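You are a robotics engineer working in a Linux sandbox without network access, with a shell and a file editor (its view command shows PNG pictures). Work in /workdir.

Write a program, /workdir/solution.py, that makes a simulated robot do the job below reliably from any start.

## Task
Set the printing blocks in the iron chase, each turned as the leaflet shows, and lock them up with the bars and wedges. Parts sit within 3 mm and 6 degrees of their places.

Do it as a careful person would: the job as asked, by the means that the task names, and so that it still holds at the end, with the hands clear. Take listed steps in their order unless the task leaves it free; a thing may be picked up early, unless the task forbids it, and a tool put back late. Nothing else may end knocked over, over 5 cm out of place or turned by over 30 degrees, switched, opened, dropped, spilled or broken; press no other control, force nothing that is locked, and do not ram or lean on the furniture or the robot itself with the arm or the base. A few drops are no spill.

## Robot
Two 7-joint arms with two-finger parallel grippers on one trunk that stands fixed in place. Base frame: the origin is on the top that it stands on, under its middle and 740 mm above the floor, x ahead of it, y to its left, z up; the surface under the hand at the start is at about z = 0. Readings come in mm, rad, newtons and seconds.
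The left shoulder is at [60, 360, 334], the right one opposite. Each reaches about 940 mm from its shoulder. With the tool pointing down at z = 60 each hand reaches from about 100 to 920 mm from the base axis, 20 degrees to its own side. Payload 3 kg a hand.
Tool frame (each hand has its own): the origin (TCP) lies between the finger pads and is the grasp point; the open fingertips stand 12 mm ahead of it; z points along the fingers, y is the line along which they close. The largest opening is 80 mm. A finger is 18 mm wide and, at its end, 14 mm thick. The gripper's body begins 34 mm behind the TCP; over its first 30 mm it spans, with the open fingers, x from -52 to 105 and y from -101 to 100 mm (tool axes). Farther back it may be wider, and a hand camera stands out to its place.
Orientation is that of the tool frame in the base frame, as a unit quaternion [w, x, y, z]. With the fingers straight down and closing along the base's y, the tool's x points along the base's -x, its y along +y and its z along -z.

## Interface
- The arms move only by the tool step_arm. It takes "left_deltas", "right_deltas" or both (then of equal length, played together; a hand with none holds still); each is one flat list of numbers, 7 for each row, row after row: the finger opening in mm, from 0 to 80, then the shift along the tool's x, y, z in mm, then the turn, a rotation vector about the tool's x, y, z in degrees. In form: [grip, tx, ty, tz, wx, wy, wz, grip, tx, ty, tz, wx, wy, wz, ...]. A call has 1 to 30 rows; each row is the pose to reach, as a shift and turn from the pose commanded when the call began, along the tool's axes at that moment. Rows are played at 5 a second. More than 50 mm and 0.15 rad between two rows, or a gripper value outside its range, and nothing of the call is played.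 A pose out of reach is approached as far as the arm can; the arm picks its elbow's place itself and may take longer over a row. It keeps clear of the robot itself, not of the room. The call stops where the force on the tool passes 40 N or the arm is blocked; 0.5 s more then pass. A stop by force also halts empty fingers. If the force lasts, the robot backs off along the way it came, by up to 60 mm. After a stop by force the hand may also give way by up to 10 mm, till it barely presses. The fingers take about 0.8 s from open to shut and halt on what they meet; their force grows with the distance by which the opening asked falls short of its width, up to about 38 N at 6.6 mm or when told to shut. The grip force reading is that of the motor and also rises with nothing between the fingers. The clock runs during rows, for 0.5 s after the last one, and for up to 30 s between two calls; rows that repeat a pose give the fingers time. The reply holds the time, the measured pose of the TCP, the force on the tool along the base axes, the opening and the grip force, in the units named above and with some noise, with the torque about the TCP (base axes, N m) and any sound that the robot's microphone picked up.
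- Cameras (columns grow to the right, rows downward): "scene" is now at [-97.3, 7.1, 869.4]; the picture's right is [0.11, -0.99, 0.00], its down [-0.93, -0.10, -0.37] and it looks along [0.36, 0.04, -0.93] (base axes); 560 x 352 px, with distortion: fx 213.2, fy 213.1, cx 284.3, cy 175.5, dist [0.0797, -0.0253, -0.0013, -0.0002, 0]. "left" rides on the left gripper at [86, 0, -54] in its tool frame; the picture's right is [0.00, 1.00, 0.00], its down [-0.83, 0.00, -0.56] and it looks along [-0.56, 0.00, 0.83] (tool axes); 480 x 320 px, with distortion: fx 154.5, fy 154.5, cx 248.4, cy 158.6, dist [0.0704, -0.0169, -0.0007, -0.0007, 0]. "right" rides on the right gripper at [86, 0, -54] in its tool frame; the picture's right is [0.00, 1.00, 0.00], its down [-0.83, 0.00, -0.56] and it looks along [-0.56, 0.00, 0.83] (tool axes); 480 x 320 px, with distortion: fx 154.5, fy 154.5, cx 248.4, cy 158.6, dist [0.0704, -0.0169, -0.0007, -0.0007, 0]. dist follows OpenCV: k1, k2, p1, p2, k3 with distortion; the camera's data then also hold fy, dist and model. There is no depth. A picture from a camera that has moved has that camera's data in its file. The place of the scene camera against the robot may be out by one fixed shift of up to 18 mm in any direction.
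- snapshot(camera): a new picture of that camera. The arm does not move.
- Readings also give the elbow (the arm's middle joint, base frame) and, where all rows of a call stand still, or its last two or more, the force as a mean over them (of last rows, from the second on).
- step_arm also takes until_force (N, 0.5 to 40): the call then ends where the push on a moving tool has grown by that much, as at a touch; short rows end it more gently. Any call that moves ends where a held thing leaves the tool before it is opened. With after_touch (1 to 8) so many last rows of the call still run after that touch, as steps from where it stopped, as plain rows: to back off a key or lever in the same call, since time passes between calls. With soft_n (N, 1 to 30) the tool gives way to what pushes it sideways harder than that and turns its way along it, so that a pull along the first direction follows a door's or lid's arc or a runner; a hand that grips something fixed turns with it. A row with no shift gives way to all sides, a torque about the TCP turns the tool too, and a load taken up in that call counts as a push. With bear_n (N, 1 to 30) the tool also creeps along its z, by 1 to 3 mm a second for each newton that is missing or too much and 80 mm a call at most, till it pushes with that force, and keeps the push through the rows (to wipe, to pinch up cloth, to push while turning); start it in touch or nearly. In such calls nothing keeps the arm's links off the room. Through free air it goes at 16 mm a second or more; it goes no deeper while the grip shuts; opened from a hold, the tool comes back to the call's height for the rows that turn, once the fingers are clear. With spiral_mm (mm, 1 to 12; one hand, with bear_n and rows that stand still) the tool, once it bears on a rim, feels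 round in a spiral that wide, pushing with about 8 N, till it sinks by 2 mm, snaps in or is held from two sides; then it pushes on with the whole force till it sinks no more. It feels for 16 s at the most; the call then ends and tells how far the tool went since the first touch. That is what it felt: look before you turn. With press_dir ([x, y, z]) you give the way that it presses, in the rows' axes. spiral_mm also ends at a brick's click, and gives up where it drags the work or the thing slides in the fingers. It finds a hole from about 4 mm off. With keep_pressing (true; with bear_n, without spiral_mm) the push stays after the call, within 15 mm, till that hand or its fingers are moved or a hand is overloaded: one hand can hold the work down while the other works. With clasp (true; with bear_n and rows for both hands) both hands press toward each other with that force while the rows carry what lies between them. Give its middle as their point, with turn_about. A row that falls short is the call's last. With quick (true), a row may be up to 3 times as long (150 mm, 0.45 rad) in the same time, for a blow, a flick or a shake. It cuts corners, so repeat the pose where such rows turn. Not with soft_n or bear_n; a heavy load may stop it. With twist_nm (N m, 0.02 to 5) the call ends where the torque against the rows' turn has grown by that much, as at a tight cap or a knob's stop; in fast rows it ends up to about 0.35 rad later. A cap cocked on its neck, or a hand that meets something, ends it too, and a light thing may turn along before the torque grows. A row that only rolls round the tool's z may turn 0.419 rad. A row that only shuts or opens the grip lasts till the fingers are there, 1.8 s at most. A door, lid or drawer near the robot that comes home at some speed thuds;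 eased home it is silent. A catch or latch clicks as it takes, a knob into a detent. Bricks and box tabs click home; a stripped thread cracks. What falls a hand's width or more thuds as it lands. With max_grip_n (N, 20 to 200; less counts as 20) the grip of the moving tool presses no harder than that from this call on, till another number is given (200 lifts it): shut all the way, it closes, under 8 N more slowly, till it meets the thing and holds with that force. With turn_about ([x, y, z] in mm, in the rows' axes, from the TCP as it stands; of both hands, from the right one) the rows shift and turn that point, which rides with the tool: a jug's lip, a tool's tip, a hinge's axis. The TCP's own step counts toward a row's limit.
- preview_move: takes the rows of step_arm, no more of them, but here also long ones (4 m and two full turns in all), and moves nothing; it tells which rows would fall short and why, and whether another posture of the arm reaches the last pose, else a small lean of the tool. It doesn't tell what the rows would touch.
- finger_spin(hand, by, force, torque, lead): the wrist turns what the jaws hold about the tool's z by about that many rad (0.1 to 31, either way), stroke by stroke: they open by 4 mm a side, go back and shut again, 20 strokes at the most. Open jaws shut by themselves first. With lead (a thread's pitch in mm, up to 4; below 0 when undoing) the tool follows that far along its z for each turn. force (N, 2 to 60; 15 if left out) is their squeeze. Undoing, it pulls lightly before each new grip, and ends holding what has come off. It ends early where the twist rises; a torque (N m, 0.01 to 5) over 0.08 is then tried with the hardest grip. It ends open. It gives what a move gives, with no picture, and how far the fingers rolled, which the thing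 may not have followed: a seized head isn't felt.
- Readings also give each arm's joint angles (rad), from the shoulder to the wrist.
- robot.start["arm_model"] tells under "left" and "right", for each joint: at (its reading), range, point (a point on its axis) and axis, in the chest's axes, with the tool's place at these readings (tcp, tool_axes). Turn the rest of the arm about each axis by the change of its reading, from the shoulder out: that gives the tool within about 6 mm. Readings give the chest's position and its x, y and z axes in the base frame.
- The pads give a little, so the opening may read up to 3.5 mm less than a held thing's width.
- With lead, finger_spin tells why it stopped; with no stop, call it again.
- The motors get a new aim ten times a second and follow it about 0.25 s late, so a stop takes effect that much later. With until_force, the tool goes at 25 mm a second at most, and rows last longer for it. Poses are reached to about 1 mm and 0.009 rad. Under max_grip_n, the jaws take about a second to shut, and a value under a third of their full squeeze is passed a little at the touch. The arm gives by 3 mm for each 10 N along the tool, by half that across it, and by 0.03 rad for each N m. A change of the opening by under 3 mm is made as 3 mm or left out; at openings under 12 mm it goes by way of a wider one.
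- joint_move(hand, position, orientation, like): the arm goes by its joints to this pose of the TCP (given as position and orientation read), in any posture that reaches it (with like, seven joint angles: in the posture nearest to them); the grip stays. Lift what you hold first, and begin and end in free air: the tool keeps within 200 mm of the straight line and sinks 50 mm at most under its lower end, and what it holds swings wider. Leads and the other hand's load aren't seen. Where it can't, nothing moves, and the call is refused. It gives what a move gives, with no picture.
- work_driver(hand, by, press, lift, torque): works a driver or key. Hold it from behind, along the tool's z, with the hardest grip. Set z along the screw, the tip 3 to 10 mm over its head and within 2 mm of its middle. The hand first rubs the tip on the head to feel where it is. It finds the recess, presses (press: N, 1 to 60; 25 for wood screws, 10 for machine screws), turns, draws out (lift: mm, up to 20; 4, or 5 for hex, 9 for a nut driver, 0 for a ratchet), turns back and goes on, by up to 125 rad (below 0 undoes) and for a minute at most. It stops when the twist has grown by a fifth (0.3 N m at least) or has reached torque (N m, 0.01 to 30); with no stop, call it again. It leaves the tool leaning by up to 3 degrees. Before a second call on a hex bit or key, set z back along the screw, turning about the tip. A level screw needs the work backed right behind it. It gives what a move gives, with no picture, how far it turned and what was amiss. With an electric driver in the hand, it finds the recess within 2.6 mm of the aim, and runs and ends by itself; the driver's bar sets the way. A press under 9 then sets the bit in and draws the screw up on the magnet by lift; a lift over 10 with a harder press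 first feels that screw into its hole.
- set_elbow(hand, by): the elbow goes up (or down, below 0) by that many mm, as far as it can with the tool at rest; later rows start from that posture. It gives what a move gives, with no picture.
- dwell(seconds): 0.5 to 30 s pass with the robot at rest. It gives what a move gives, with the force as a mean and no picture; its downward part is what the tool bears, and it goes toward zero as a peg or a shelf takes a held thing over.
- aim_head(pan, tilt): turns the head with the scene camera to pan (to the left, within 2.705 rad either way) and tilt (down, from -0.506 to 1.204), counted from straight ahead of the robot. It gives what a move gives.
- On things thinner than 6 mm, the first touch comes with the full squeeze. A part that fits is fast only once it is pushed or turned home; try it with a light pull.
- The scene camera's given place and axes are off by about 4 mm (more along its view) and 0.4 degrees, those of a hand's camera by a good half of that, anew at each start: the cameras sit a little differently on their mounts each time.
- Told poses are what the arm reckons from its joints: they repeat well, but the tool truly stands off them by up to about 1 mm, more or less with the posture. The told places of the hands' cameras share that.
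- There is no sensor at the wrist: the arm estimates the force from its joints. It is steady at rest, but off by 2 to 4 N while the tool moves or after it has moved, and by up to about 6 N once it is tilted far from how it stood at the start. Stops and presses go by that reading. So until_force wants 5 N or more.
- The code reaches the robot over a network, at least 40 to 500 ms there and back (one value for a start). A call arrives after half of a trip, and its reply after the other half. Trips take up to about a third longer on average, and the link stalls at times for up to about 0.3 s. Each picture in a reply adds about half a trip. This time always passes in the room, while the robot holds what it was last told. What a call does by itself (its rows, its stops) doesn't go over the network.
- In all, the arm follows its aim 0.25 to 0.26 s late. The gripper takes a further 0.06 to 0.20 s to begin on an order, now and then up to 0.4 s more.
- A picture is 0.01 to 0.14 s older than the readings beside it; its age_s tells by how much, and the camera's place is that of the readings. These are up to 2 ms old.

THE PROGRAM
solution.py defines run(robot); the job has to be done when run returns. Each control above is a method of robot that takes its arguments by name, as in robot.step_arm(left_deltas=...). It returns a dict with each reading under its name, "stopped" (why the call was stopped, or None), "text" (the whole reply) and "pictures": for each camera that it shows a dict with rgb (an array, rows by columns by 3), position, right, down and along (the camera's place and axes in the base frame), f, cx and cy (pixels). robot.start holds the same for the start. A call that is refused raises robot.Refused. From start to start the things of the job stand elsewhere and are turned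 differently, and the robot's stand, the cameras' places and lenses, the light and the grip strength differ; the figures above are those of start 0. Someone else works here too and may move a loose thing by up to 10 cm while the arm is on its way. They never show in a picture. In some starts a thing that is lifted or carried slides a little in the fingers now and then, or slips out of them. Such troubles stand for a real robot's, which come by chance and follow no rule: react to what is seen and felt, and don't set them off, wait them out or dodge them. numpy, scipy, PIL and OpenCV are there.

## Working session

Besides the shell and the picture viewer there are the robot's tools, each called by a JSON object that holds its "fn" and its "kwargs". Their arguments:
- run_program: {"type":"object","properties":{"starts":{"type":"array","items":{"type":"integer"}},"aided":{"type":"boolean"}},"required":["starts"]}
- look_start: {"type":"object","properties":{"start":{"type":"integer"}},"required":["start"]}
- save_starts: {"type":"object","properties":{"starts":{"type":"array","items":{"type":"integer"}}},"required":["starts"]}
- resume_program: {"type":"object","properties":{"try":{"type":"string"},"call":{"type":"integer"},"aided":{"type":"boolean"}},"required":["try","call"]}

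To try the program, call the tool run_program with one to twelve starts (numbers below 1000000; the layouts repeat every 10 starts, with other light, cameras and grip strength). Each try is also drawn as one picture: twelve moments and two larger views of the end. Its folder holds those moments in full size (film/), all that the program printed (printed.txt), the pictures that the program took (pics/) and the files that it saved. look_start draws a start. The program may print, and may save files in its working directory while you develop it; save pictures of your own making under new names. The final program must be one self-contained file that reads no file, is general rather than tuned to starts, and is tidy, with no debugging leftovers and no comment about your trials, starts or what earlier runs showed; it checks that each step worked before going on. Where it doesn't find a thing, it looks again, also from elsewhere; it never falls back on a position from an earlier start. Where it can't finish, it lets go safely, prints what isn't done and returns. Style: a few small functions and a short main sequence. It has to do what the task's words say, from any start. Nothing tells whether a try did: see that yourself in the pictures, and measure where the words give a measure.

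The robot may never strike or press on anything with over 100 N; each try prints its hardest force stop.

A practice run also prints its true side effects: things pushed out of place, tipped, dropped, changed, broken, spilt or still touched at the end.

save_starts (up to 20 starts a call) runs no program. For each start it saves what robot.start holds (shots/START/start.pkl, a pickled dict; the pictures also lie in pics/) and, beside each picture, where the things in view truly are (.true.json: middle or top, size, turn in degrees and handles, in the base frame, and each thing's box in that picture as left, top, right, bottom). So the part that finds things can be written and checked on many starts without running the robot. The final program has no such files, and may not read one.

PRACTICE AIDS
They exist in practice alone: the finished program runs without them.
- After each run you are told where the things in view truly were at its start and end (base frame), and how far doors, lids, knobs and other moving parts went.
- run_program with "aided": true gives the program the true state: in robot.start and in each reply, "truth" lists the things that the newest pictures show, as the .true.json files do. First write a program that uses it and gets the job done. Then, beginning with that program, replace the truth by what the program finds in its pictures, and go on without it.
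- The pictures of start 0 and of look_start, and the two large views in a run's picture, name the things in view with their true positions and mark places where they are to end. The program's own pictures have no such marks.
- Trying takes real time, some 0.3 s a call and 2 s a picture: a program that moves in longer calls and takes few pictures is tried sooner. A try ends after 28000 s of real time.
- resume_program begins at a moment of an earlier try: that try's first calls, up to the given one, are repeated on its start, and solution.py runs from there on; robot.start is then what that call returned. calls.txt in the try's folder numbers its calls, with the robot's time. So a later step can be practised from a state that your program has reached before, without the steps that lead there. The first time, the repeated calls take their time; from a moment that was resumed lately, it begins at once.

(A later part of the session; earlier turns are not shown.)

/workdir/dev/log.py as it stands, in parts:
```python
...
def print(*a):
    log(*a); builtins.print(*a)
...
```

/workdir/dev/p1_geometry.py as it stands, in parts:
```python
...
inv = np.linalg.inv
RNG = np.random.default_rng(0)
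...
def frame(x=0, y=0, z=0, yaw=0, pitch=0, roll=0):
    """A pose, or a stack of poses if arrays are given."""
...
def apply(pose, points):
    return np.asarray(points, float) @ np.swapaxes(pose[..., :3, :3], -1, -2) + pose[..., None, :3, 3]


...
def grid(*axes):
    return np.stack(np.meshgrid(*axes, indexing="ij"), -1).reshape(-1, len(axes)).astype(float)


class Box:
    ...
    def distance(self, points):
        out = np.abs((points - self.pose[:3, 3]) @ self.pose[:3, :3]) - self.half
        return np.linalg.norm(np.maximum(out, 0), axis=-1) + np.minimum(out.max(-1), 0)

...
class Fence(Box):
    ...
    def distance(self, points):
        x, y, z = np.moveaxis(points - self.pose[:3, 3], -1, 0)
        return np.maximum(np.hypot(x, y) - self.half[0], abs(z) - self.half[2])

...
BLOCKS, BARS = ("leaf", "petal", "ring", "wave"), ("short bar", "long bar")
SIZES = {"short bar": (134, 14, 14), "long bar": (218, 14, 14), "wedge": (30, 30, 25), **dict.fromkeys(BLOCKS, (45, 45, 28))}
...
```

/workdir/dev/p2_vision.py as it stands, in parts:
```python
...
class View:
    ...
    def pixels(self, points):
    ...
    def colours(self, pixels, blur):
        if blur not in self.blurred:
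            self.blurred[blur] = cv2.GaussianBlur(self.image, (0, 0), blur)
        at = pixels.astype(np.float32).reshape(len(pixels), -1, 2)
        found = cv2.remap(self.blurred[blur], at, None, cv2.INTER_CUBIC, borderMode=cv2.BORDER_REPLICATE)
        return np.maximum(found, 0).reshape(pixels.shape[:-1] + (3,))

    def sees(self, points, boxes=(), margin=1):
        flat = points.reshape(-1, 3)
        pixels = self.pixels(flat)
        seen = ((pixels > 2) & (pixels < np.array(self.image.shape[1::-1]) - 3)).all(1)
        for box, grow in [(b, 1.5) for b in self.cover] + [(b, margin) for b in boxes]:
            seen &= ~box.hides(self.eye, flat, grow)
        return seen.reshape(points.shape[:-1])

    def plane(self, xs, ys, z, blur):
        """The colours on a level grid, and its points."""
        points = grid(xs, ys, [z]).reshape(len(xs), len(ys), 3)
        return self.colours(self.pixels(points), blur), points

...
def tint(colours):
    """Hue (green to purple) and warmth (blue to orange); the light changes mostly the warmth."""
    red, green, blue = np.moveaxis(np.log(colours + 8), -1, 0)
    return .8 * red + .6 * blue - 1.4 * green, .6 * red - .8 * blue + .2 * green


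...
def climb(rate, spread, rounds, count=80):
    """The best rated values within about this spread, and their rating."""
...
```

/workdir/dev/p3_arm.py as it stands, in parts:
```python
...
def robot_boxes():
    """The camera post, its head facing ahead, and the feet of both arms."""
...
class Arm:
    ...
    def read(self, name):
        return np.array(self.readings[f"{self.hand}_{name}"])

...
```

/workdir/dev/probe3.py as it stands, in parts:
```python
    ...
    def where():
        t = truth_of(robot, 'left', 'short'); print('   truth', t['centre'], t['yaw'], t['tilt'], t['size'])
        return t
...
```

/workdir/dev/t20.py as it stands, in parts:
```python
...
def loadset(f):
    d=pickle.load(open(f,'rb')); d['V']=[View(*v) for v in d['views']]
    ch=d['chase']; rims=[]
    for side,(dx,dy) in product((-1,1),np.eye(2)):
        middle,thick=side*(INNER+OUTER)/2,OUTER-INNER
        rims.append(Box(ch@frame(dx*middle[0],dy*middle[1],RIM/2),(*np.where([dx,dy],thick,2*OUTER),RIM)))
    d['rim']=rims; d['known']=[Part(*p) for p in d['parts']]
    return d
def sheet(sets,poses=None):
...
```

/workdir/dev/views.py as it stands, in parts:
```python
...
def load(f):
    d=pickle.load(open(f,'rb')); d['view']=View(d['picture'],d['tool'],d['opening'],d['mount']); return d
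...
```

```bash
cd /workdir/dev; cat views.py; python t20.py ../runs/026_start8/*_{petal,wave,leaf,ring,wedge}.pkl 2>&1 | tail -3; ls ../runs/026_start8/*.pkl; cat ../runs/026_start8/printed.txt | head -30
```

```text
import sys, pickle, glob, numpy as np, cv2
sys.path.insert(0,'/workdir')
from solution import *
def load(f):
    d=pickle.load(open(f,'rb')); d['view']=View(d['picture'],d['tool'],d['opening'],d['mount']); return d
def draw_box(img,view,kind,pose,s,col):
    eye=apply(inv(pose),[view.eye])[0]
    for a,b in box_edges(kind,eye):
        p=view.pixels(apply(pose,np.linspace(a,b,20)))
        cv2.polylines(img,[np.int32((p+.5)*s*16)],False,col,1,cv2.LINE_AA,4)
def tile(d,s=1.3,over=True):
    img=cv2.resize(d['picture']['rgb'][...,::-1].copy(),None,fx=s,fy=s,interpolation=cv2.INTER_CUBIC)
    if over:
        pose=d['pose'] if d['grip'] is None else d['tool']@inv(d['grip'])
        draw_box(img,d['view'],d['kind'],pose,s,(0,255,0))
    return img
if __name__=='__main__':
    run=sys.argv[1]; ims=[]
    for n in sys.argv[2:]:
        f=glob.glob(f'/workdir/runs/{run}/view_{int(n):02d}_*')[0]
        im=tile(load(f)); cv2.putText(im,f.split('/')[-1][5:-4],(5,15),0,.5,(0,255,255),1); ims.append(im)
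    if len(ims)%2: ims.append(0*ims[0])
    cv2.imwrite('/workdir/v/views.png',np.vstack([np.hstack(ims[i:i+2]) for i in range(0,len(ims),2)]))
    d=pickle.load(open(f,'rb')); d['V']=[View(*v) for v in d['views']]
                                                           ~^^^^^^^^^
KeyError: 'views'
../runs/026_start8/block_petal.pkl
../runs/026_start8/block_wave.pkl
../runs/026_start8/flat_wedge.pkl
../runs/026_start8/inrim_leaf.pkl
../runs/026_start8/rim_wave.pkl
../runs/026_start8/rim_wedge.pkl
../runs/026_start8/top_ring.pkl
../runs/026_start8/view_01_look_short_bar.pkl
../runs/026_start8/view_02_look_long_bar.pkl
../runs/026_start8/view_03_look_wedge.pkl
../runs/026_start8/view_04_look_wedge.pkl
state state_00061.7_00.pkl now 61.7
rim_wave wave [287.2  49.   46. ]
block_petal petal [ 303. -130.   60.]
top_ring ring [ 269. -289.   50.]
inrim_leaf leaf [316.5 287.   50. ]
block_wave wave [392. 375.  70.]
rim_short a short bar is not where it was
rim_long a long bar slipped out of the fingers
flat_wedge wedge [200.   0.  62.]
rim_wedge wedge [196.5 258.7  62. ]
```

View /workdir/v/a.png

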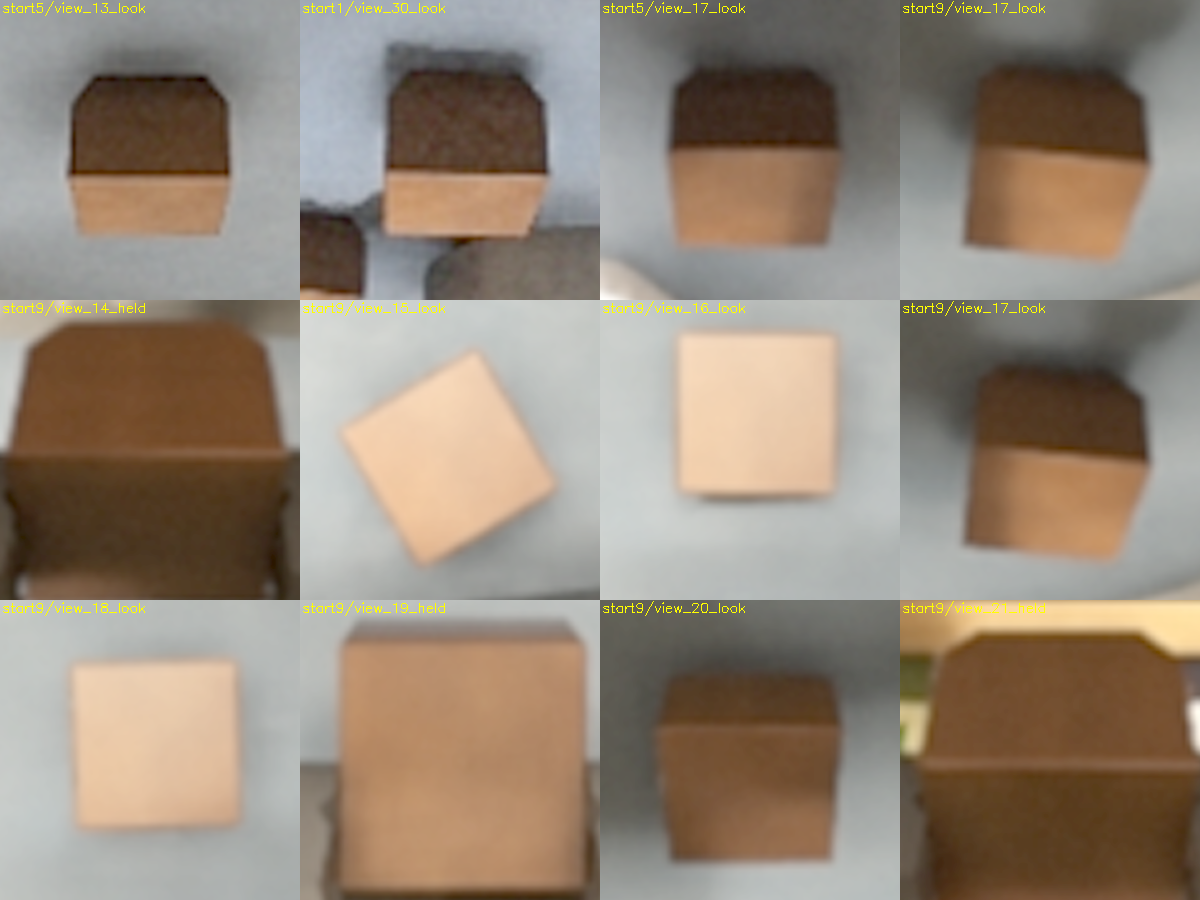

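```bash
cd /workdir/dev; cat > /tmp/s.py <<'E'
import sys; sys.path.insert(0,'/workdir/dev')
from t20 import *
names='block_petal block_wave rim_wave inrim_leaf top_ring flat_wedge rim_wedge'.split()
rows=[]
for n in names:
    d=loadset(f'/workdir/runs/026_start8/{n}.pkl')
    row=[cv2.resize(v.lens['rgb'][...,::-1],(360,240),interpolation=cv2.INTER_AREA) for v in d['V']]
    rows.append(np.hstack(row+[0*row[0]]*(4-len(row))))
    print(n,[ (v.eye-d['truth'][:3,3]).round().tolist() for v in d['V']])
cv2.imwrite('/workdir/v/a.png',np.vstack(rows))
E
python /tmp/s.py
```

```text
block_petal [[-85.0, 0.0, 148.0], [-1.0, -86.0, 148.0], [85.0, -2.0, 148.0], [2.0, 84.0, 148.0]]
block_wave [[-86.0, -1.0, 137.0], [1.0, -86.0, 137.0], [86.0, 2.0, 137.0], [-2.0, 86.0, 137.0]]
rim_wave [[-87.0, -1.0, 161.0], [1.0, -85.0, 161.0], [85.0, 2.0, 161.0], [-2.0, 87.0, 161.0]]
inrim_leaf [[-85.0, 1.0, 158.0], [-2.0, -86.0, 158.0], [85.0, -2.0, 158.0], [2.0, 84.0, 158.0]]
top_ring [[-86.0, -1.0, 157.0], [2.0, -86.0, 157.0], [86.0, 2.0, 157.0], [-1.0, 86.0, 157.0]]
flat_wedge [[-86.0, -1.0, 145.0], [1.0, -85.0, 145.0], [86.0, 2.0, 145.0], [-2.0, 87.0, 145.0]]
rim_wedge [[-85.0, 1.0, 146.0], [59.0, -62.0, 146.0], [-1.0, -145.0, 106.0], [144.0, -3.0, 106.0]]
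```

View /workdir/v/a.png

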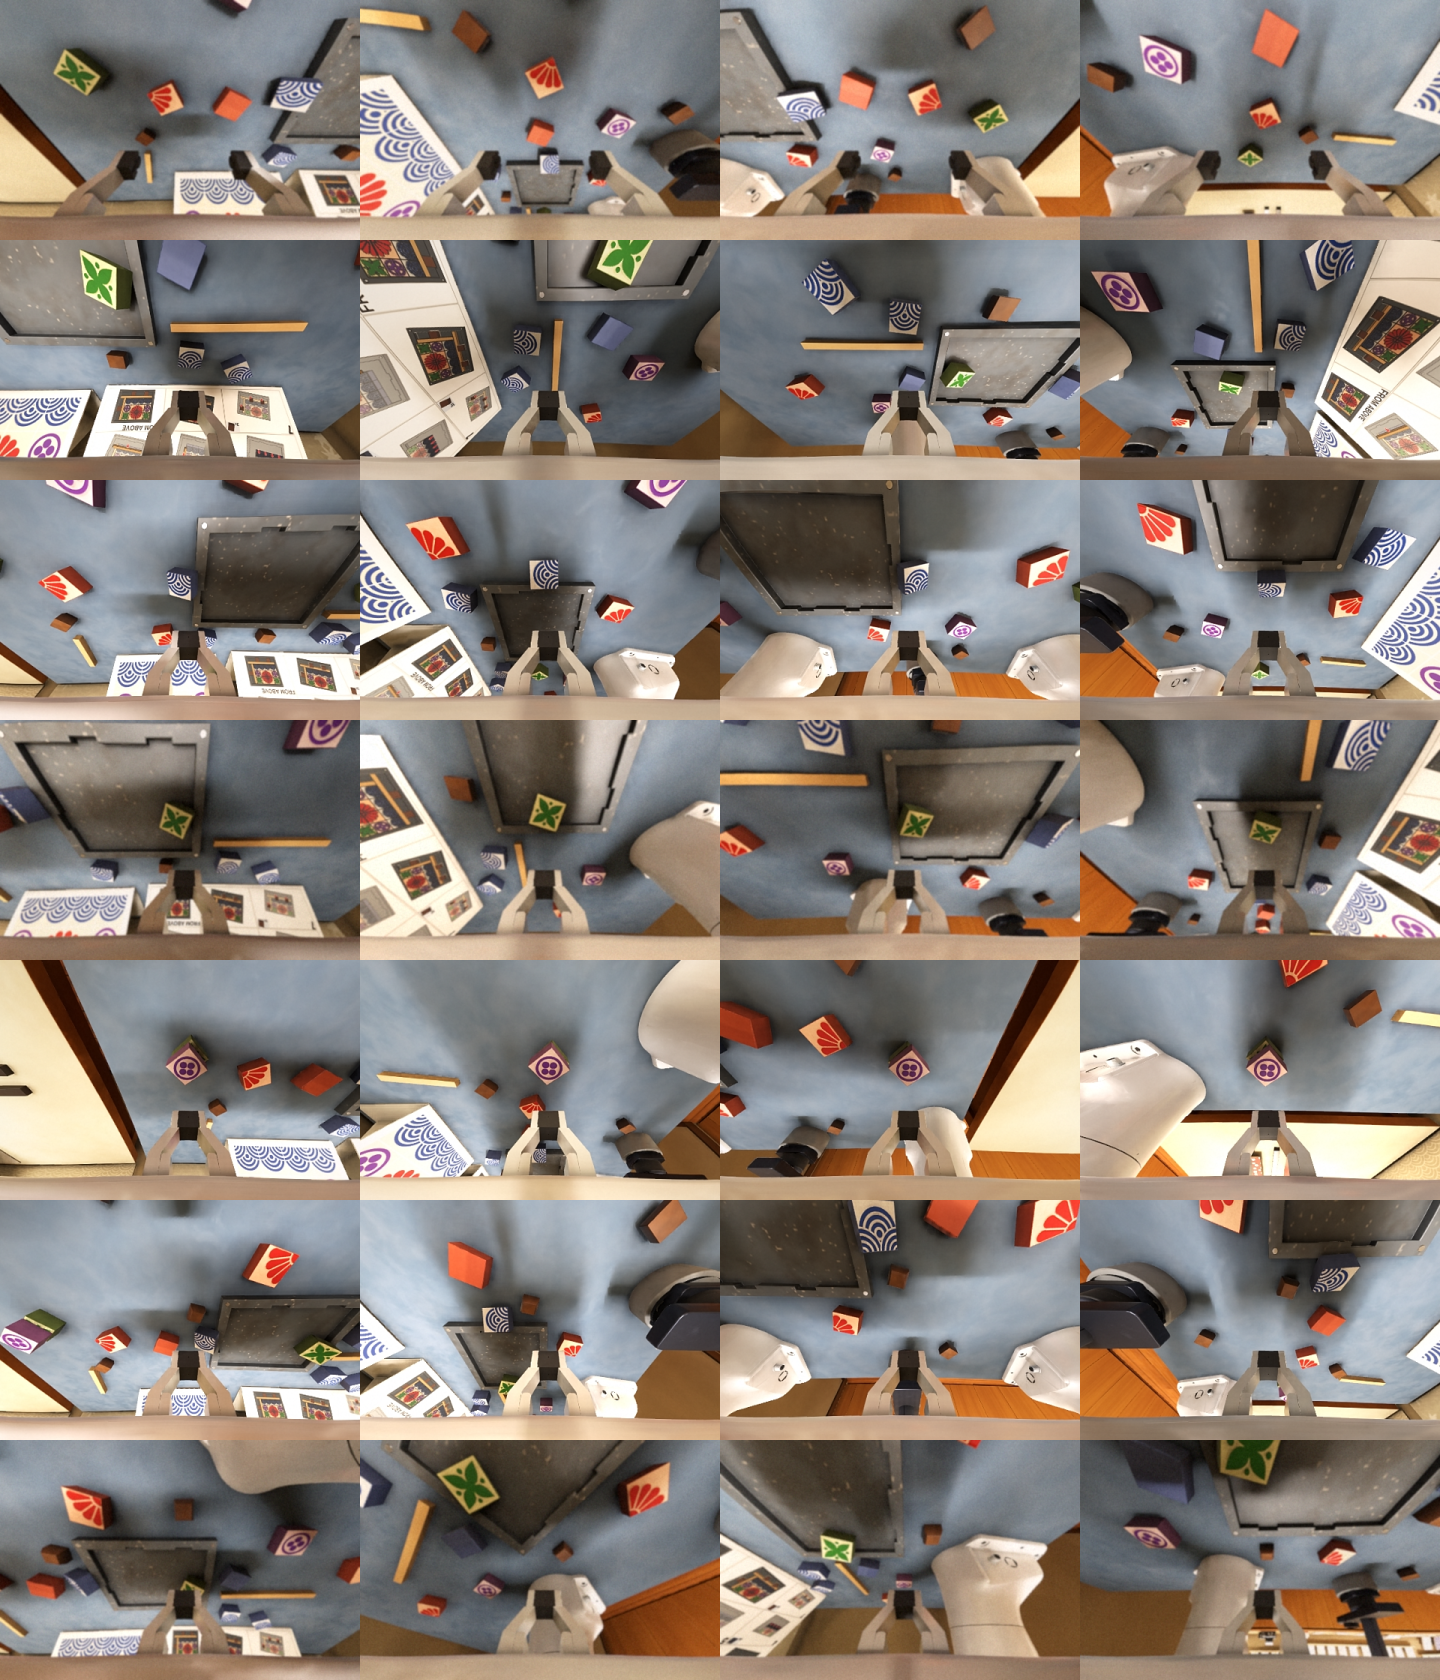

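```bash
cd /workdir/dev; cat > /tmp/s.py <<'E'
import sys; sys.path.insert(0,'/workdir/dev')
from t20 import *
from PIL import Image
ims=[loadset(f'/workdir/runs/026_start8/{n}.pkl')['V'][i].lens['rgb'] for n,i in (('block_wave',1),('rim_wedge',1),('rim_wave',0))]
import os
fs=sorted(glob.glob('/workdir/runs/027_start14/pics/*left.png')); print(len(fs), fs[:3])
for r,k in (('027_start11',12),('027_start15',12),('027_start17',14),('027_start20',13),('027_start13',14)):
    fs=sorted(glob.glob(f'/workdir/runs/{r}/pics/*t.png')); ims.append(np.array(Image.open(fs[k]))[...,:3])
rows=[]
for im in ims:
    c=cv2.GaussianBlur(im.astype(np.float32),(0,0),1); h,w=tint(c); 
    hh=h-np.median(h)
    print(np.median(h).round(2),np.median(w).round(2))
    col=cv2.applyColorMap(np.uint8(np.clip(128+h*400,0,255)),cv2.COLORMAP_JET)
    rows.append(np.hstack([im[...,::-1],col])[:240])
cv2.imwrite('/workdir/v/a.png',np.hstack([np.vstack(rows[:4]),np.vstack(rows[4:])]))
E
python /tmp/s.py
```

```text
497 ['/workdir/runs/027_start14/pics/000_left.png', '/workdir/runs/027_start14/pics/007_left.png', '/workdir/runs/027_start14/pics/011_left.png']
-0.0 0.08
-0.01 0.19
-0.0 0.0
-0.05 0.14
-0.07 0.15
-0.01 0.11
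-0.04 -0.04
0.01 0.05
```

View /workdir/v/a.png

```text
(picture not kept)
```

```bash
cd /workdir/dev; cat > fallen.py <<'E'
import sys; sys.path.insert(0,'/workdir/dev')
from t20 import *
from scipy.spatial import ConvexHull
HUES = {"leaf": -.4, "petal": .4, "ring": .4, "wave": .13, "wedge": .14, **dict.fromkeys(BARS, -.11)}

def ridges(kind):
    """A part's edges, and the planes of the two faces that meet in each."""
    corners = grid(*[(-1, 1)] * 3) * (np.array(SIZES[kind]) - .4) / 2
    if kind == "wedge":
        corners = np.vstack([corners[1::2], corners[::2] + [0, 0, 5.5], corners[::2] * [.75, .75, 1]])
    hull = ConvexHull(corners)
    pairs = [[a, b] for a, beside in enumerate(hull.neighbors) for b in beside
             if a < b and not np.allclose(*hull.equations[[a, b]])]
    return np.array([corners[np.intersect1d(*hull.simplices[pair])] for pair in pairs]), hull.equations[pairs]

def stain(view, kind, pixels, blur):
    return np.clip((tint(view.colours(pixels, blur))[0] - view.hue) / HUES[kind], 0, 1)

def body_rating(views, kind, blur, W=1):
    edges, planes = ridges(kind)
    points = np.linspace(edges[:, 0], edges[:, 1], 9, axis=1)[:, 1::2].reshape(-1, 3)
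    length = np.linalg.norm(edges[:, 0] - edges[:, 1], axis=1) ** .5
    def rate(poses, split=False):
        e=c=0
        for view in views:
            at = view.pixels(apply(poses, points)).reshape(len(poses), -1, 4, 2)
            across = (at[:, :, -1:] - at[:, :, :1])[..., ::-1] * [1, -1]
            across *= blur / (np.linalg.norm(across, axis=-1, keepdims=True) + 1e-6)
            a, b = view.colours(at + across, blur), view.colours(at - across, blur)
            contrast = np.linalg.norm((a - b).mean(2), axis=-1) / ((a + b).mean((2, 3)) / 2 + 20)
            eye = apply(inv(poses), [view.eye])[:, 0]
            weight = length * ((planes[..., :3] @ eye.T).max(1).T + planes[...,3].max(1) > .1 * np.linalg.norm(eye, axis=1, keepdims=True))
            e += (contrast / (contrast + .5) * weight).sum(1) / weight.sum(1)
            inner = view.pixels(apply(poses, points[::2]*(1-3/(np.array(SIZES[kind])/2))))
            c += stain(view, kind, inner, blur).mean(1)
        return (e/len(views), c/len(views)) if split else (e + .5*W*c)/len(views)
    return rate

def likely_centres(views, kind, spot, boxes, count):
    voxels = grid(*(np.arange(-150, 150, 5) + at for at in spot[:2]), np.arange(5, 65, 5))
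    seen = np.array([view.sees(voxels) for view in views])
    filled = np.min(np.where(seen, [stain(view, kind, view.pixels(voxels)[None], 2)[0] for view in views], 1), 0)
    filled *= (seen.sum(0) > 2) & (np.min([box.distance(voxels) for box in boxes], 0) > 2)
    weight = ndimage.gaussian_filter(filled.reshape(60, 60, 12), min(SIZES[kind]) / 16, mode="constant").ravel() ** 5 + 1e-30
    return RNG.choice(voxels, count, p=weight / weight.sum()) + RNG.uniform(-2.5, 2.5, (count, 3))

def find_fallen(views, kind, spot, boxes, count=8000, top=10):
    for v in views: v.hue = np.median(tint(v.plane(*(np.arange(-150,150,5)+at for at in spot[:2]),0,1)[0])[0])
    centres = likely_centres(views, kind, spot, boxes, count)
    views = [view for view in views if view.sees(centres).mean() > .6]
    lean = RNG.normal(0, 600 / SIZES[kind][0] * 1.5, (2, count)) * RNG.integers(0, 2, count)
    over = 90 * RNG.integers(0, 3 if kind == "wedge" else 2, count)
    poses = frame(*centres.T, RNG.uniform(0, 360, count), *lean) @ frame(roll=over)
    poses[:, 2, 3] = np.maximum(centres[:, 2], np.abs(poses[:, 2, :3]) @ SIZES[kind] / 2)
    rough = body_rating(views, kind, 2.5)
    ratings = np.concatenate([rough(some) for some in np.array_split(poses, count//1000)])
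    found = []
    turn = 400 / np.array([max(SIZES[kind][:2]), SIZES[kind][0], 40])
    for pose in poses[np.argsort(-ratings)[:top]]:
        for blur, mm in ((2, 5), (1, 1.5)):
            rate = body_rating(views, kind, blur, 1 if blur>1 else .3)
            best, rating = climb(lambda tries: rate(pose @ frame(*tries.T)), np.r_[1, 1, 1, turn / 4] * mm, 9, 48)
            pose = pose @ frame(*best)
        found.append((rating, pose, rate(pose[None], True)))
    found.sort(key=lambda f: -f[0])
    return found, len(views)

def tilt(p): return np.degrees(np.arccos(np.clip(p[2,2],-1,1)))
if __name__=='__main__':
    import time
    np.set_printoptions(precision=2,suppress=True,linewidth=170)
    names='block_petal block_wave rim_wave inrim_leaf top_ring flat_wedge rim_wedge'.split()
    sets=[];out=[]
    for n in names:
        d=loadset(f'/workdir/runs/026_start8/{n}.pkl'); t=time.time()
        f,nv=find_fallen(d['V'],d['kind'],d['truth'][:3,3],d['known']+d['rim']+robot_boxes())
        print(n,nv,'%.1fs'%(time.time()-t))
        for r,p,s in f[:4]: print('   %.3f'%r,p[:3,3].round(1),'tilt %.0f'%tilt(p),np.ravel(s))
        d['truth']=f[0][1]; sets.append(d); out.append(f[0][1])
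    sheet(sets,out)
E
python fallen.py
```

```text
Traceback (most recent call last):
  File "/workdir/dev/fallen.py", line 76, in <module>
    f,nv=find_fallen(d['V'],d['kind'],d['truth'][:3,3],d['known']+d['rim']+robot_boxes())
         ~~~~~~~~~~~^^^^^^^^^^^^^^^^^^^^^^^^^^^^^^^^^^^^^^^^^^^^^^^^^^^^^^^^^^^^^^^^^^^^^
  File "/workdir/dev/fallen.py", line 49, in find_fallen
    centres = likely_centres(views, kind, spot, boxes, count)
  File "/workdir/dev/fallen.py", line 42, in likely_centres
    filled = np.min(np.where(seen, [stain(view, kind, view.pixels(voxels)[None], 2)[0] for view in views], 1), 0)
                                    ~~~~~^^^^^^^^^^^^^^^^^^^^^^^^^^^^^^^^^^^^^^^^^^
  File "/workdir/dev/fallen.py", line 17, in stain
    return np.clip((tint(view.colours(pixels, blur))[0] - view.hue) / HUES[kind], 0, 1)
                         ~~~~~~~~~~~~^^^^^^^^^^^^^^
  File "/workdir/solution.py", line 176, in colours
    found = cv2.remap(self.blurred[blur], at, None, cv2.INTER_CUBIC, borderMode=cv2.BORDER_REPLICATE)
cv2.error: OpenCV(4.12.0) /io/opencv/modules/imgproc/src/imgwarp.cpp:1713: error: (-215:Assertion failed) dst.cols < SHRT_MAX && dst.rows < SHRT_MAX && src.cols < SHRT_MAX && src.rows < SHRT_MAX in function 'remap'
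```

View /workdir/v/a.png

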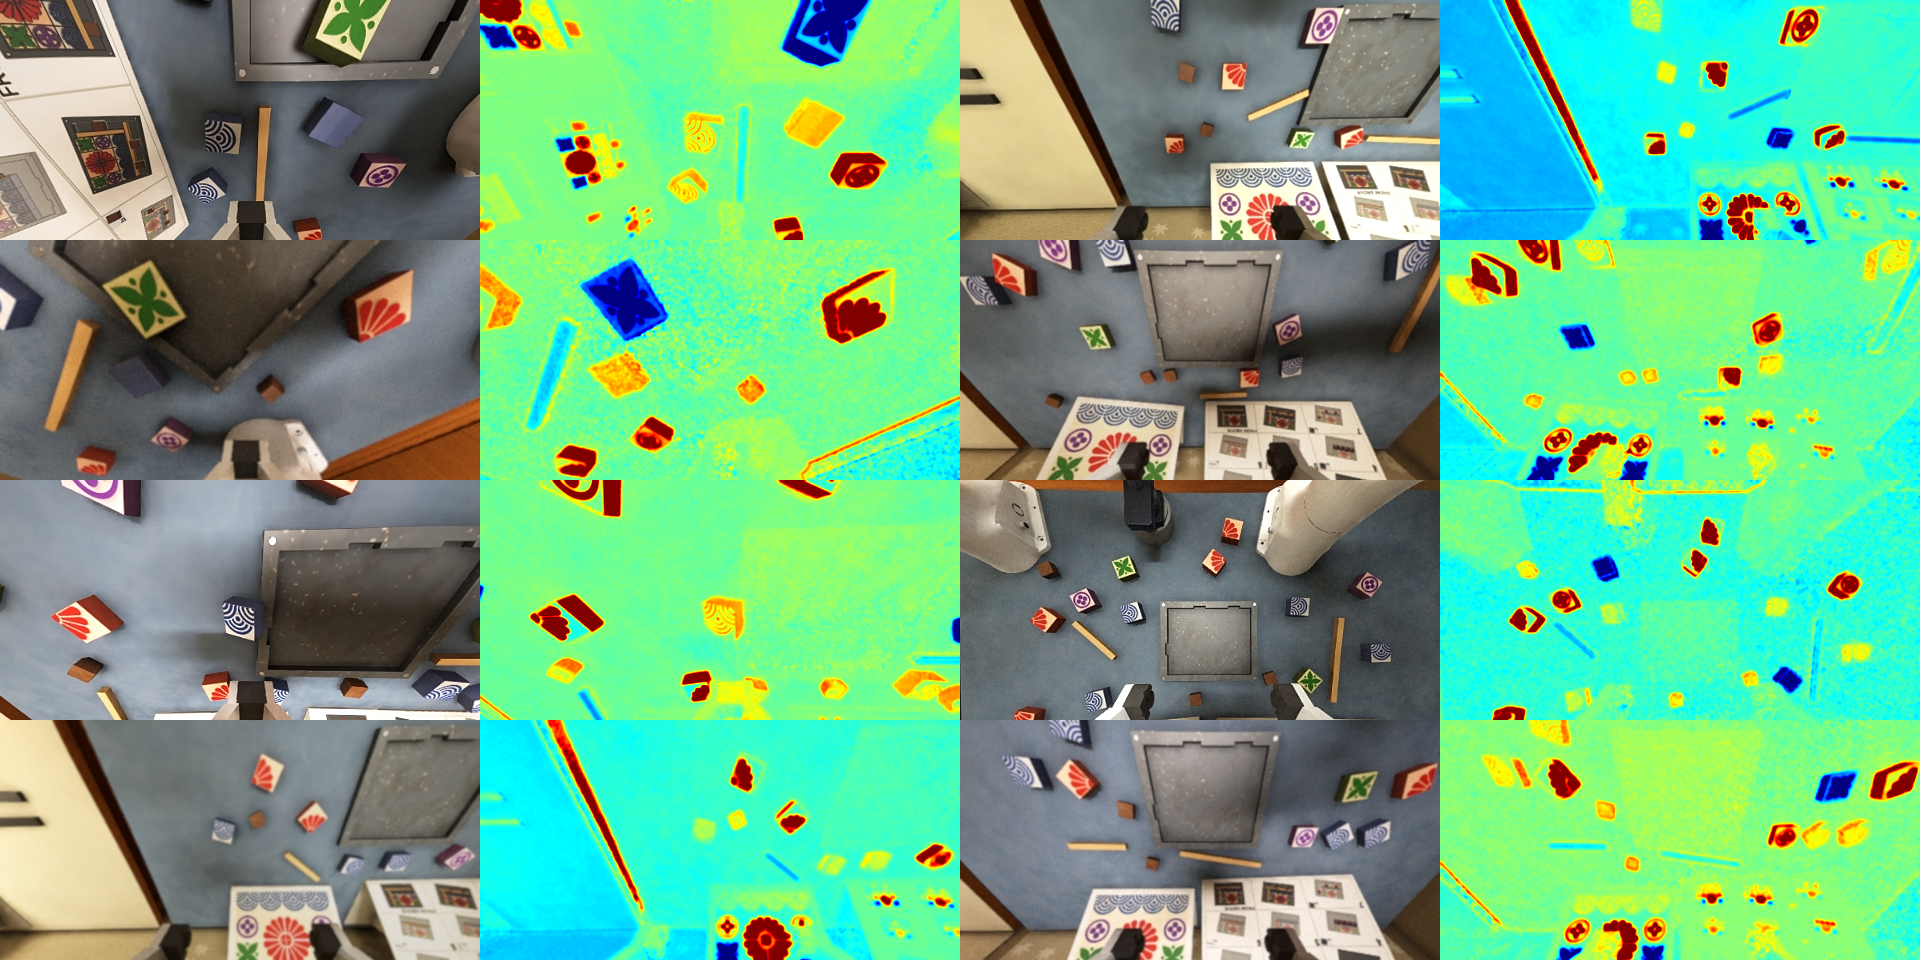

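```bash
cd /workdir/dev; python - <<'E'
s=open('fallen.py').read()
s=s.replace("view.pixels(voxels)[None], 2)[0]","view.pixels(voxels).reshape(60,-1,2), 2).ravel()")
s=s.replace("((planes[..., :3] @ eye.T).max(1).T + planes[...,3].max(1) > .1","((planes[..., :3] @ eye.T + planes[..., 3:]).max(1).T > .1")
open('fallen.py','w').write(s)
E
python fallen.py
```

```text
block_petal 4 1.5s
   0.589 [315.  -49.8  14.3] tilt 2 [0.46 0.83]
   0.589 [315.  -49.8  14.4] tilt 3 [0.46 0.83]
   0.589 [315.  -49.9  14.3] tilt 3 [0.46 0.83]
   0.589 [315.  -49.7  14.6] tilt 3 [0.46 0.83]
block_wave 4 1.6s
   0.629 [289.8 365.2  12.9] tilt 2 [0.49 0.91]
   0.629 [289.8 365.2  12.8] tilt 2 [0.49 0.9 ]
   0.629 [289.8 365.1  13.1] tilt 2 [0.49 0.91]
   0.627 [289.9 365.   12.7] tilt 2 [0.49 0.9 ]
rim_wave 4 1.5s
   0.584 [292.2  41.2  21.8] tilt 28 [0.48 0.7 ]
   0.571 [293.1  41.2  21.4] tilt 27 [0.48 0.61]
   0.534 [292.   39.8  21.3] tilt 21 [0.43 0.7 ]
   0.498 [293.5  38.4  20.5] tilt 83 [0.4  0.64]
inrim_leaf 4 1.4s
   0.612 [315.7 271.8  26.8] tilt 16 [0.51 0.7 ]
   0.611 [315.5 271.8  26.8] tilt 15 [0.51 0.68]
   0.608 [315.2 271.8  26.2] tilt 14 [0.51 0.68]
   0.605 [314.9 271.4  26.1] tilt 13 [0.5  0.68]
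top_ring 4 1.5s
   0.535 [ 271.9 -293.5   33.1] tilt 101 [0.43 0.73]
   0.533 [ 267.4 -290.5   40.9] tilt 1 [0.42 0.75]
   0.532 [ 267.7 -290.7   41. ] tilt 1 [0.42 0.75]
   0.532 [ 267.7 -290.6   41.1] tilt 1 [0.42 0.75]
flat_wedge 4 2.1s
   0.527 [234.7  16.3   6.5] tilt 17 [0.39 0.93]
   0.458 [311.9 -40.9  27.4] tilt 42 [0.31 1.  ]
   0.456 [306.5 -52.   29.1] tilt 34 [0.31 1.  ]
   0.455 [311.8 -40.6  26.2] tilt 39 [0.31 1.  ]
rim_wedge 4 2.0s
   0.595 [151.7 256.    8.8] tilt 10 [0.45 0.96]
   0.594 [151.5 256.1   8.3] tilt 9 [0.45 0.96]
   0.594 [151.7 256.    8.6] tilt 10 [0.45 0.95]
   0.594 [151.7 255.9   8.9] tilt 10 [0.45 0.96]
```

View /workdir/v/a.png

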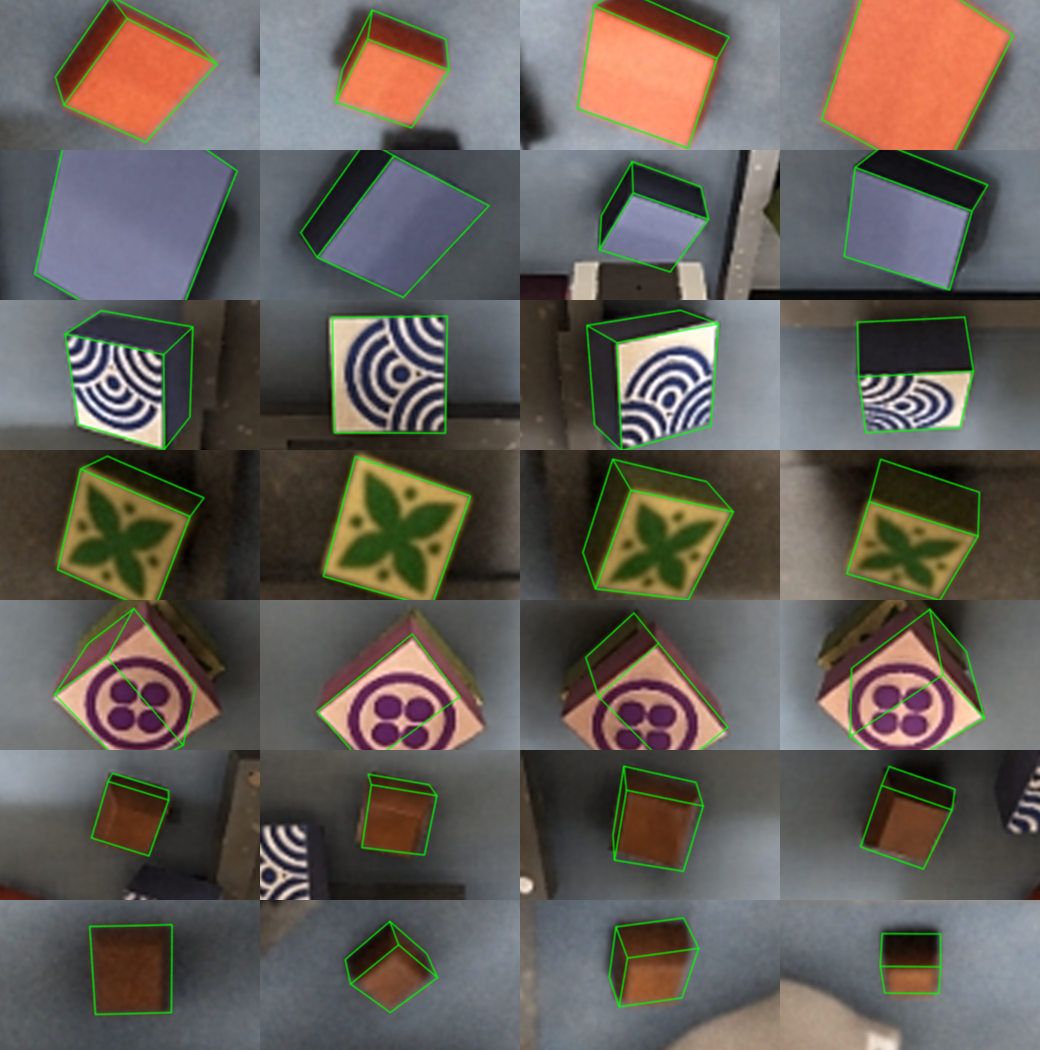

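```bash
cd /workdir/dev; cat > /tmp/s.py <<'E'
import sys; sys.path.insert(0,'/workdir/dev')
from fallen import *
rows=[]
for n,c in (('flat_wedge',(234,16,13)),('rim_wedge',(152,256,13))):
    d=loadset(f'/workdir/runs/026_start8/{n}.pkl'); row=[]
    for v in d['V']:
        p=v.pixels(np.array([c],float))[0]
        im=cv2.getRectSubPix(v.lens['rgb'][...,::-1].copy(),(50,50),tuple(map(float,p)))
        im=np.uint8(255*(im/255.)**.6)
        row.append(cv2.resize(im,(350,350),interpolation=cv2.INTER_CUBIC))
    rows.append(np.hstack(row))
cv2.imwrite('/workdir/v/a.png',np.vstack(rows))
E
python /tmp/s.py; grep -h -A12 '"brown wedge"' /workdir/shots/1/pics/*scene.true.json | head -30 | tr -d ' \n' | cut -c1-400
```

```text
{"time_s":0.0,"things":[{"name":"greenleafblock","centre":[175.0,246.0,14.0],"size":[45.0,45.0,28.0],"yaw":81.0,"tilt":0,"foot_top_z":[0.0,28.0],"box":[225,172,244,191]},{"name":"redpetalblock","centre":[260.0,-225.0,14.0],"size":[45.0,45.0,28.0],"yaw":-23.0,"tilt":0,"foot_top_z":[0.0,28.0],"box":[371,175,393,195]},{"name":"redpetalblock","centre":[290.0,314.0,14.0],"size":[45.0,45.0,28.0],"yaw":3
```

View /workdir/v/a.png

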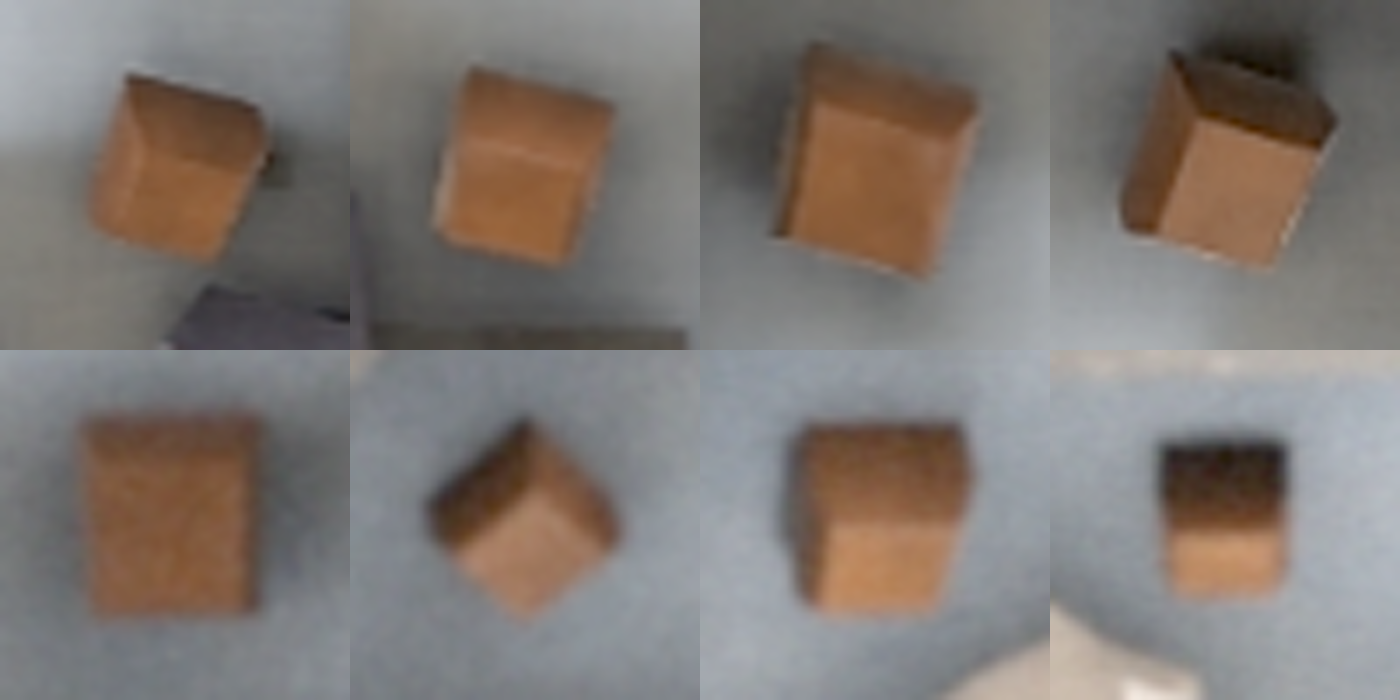

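```bash
cd /workdir/dev; python - <<'E'
import json,glob
for t in json.load(open(glob.glob('/workdir/shots/1/pics/*scene.true.json')[0]))['things']:
    if 'wedge' in t['name']: print(t); break
E
cat > /tmp/s.py <<'E'
import sys; sys.path.insert(0,'/workdir/dev')
import fallen
from fallen import *
np.set_printoptions(precision=3,suppress=True,linewidth=170)
def mk(h,s):
    def ridges(kind):
        corners = grid(*[(-1, 1)] * 3) * (np.array(SIZES[kind]) - .4) / 2
        corners = np.vstack([corners[1::2], corners[::2] + [0, 0, h], corners[::2] * [s, s, 1]])
        hull = ConvexHull(corners)
        pairs = [[a, b] for a, beside in enumerate(hull.neighbors) for b in beside if a < b and not np.allclose(*hull.equations[[a, b]])]
        E=np.array([corners[np.intersect1d(*hull.simplices[pair])] for pair in pairs]); P=hull.equations[pairs]
        keep=(P[:,0,:3]*P[:,1,:3]).sum(1)<.7
        return E[keep],P[keep]
    return ridges
for n,c in (('flat_wedge',(234,16,12.5)),('rim_wedge',(152,256,12.5))):
    d=loadset(f'/workdir/runs/026_start8/{n}.pkl')
    for v in d['V']: v.hue=np.median(tint(v.image)[0])
    for h in (4,6,8,10):
        out=[]
        for s in (.6,.66,.72,.78,.84):
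            fallen.ridges=mk(h,s); rate=body_rating(d['V'],'wedge',1,0)
            out.append(climb(lambda t: rate(frame(c[0]+t[:,0],c[1]+t[:,1],c[2]+t[:,2],t[:,3],0,180)),(3,3,1,45),14)[1])
        print(n,h,np.array(out))
    fallen.ridges=mk(6,.72); rate=body_rating(d['V'],'wedge',1,0)
    for roll,z in ((0,12.5),(90,15),(180,12.5)):
        print(roll,[climb(lambda t: rate(frame(c[0]+t[:,0],c[1]+t[:,1],z+t[:,2],t[:,3]+y,0,roll)),(4,4,1,45),14)[1].round(3) for y in (0,90,180,270)])
E
python /tmp/s.py
```

```text
{'name': 'brown wedge', 'centre': [111.0, -61.0, 13.0], 'size': [30.0, 30.0, 25.0], 'yaw': 130.0, 'tilt': 0, 'foot_top_z': [0.0, 25.0], 'box': [317, 212, 332, 226]}
flat_wedge 4 [0.359 0.365 0.369 0.405 0.401]
flat_wedge 6 [0.402 0.384 0.406 0.414 0.413]
flat_wedge 8 [0.359 0.39  0.412 0.423 0.417]
flat_wedge 10 [0.362 0.394 0.42  0.425 0.418]
0 [np.float64(0.324), np.float64(0.324), np.float64(0.324), np.float64(0.324)]
90 [np.float64(0.347), np.float64(0.303), np.float64(0.309), np.float64(0.334)]
180 [np.float64(0.406), np.float64(0.406), np.float64(0.406), np.float64(0.406)]
rim_wedge 4 [0.414 0.421 0.426 0.439 0.433]
rim_wedge 6 [0.462 0.422 0.44  0.448 0.442]
rim_wedge 8 [0.401 0.426 0.449 0.454 0.449]
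rim_wedge 10 [0.403 0.433 0.451 0.457 0.456]
0 [np.float64(0.39), np.float64(0.39), np.float64(0.39), np.float64(0.39)]
90 [np.float64(0.388), np.float64(0.383), np.float64(0.37), np.float64(0.377)]
180 [np.float64(0.44), np.float64(0.44), np.float64(0.44), np.float64(0.44)]
```

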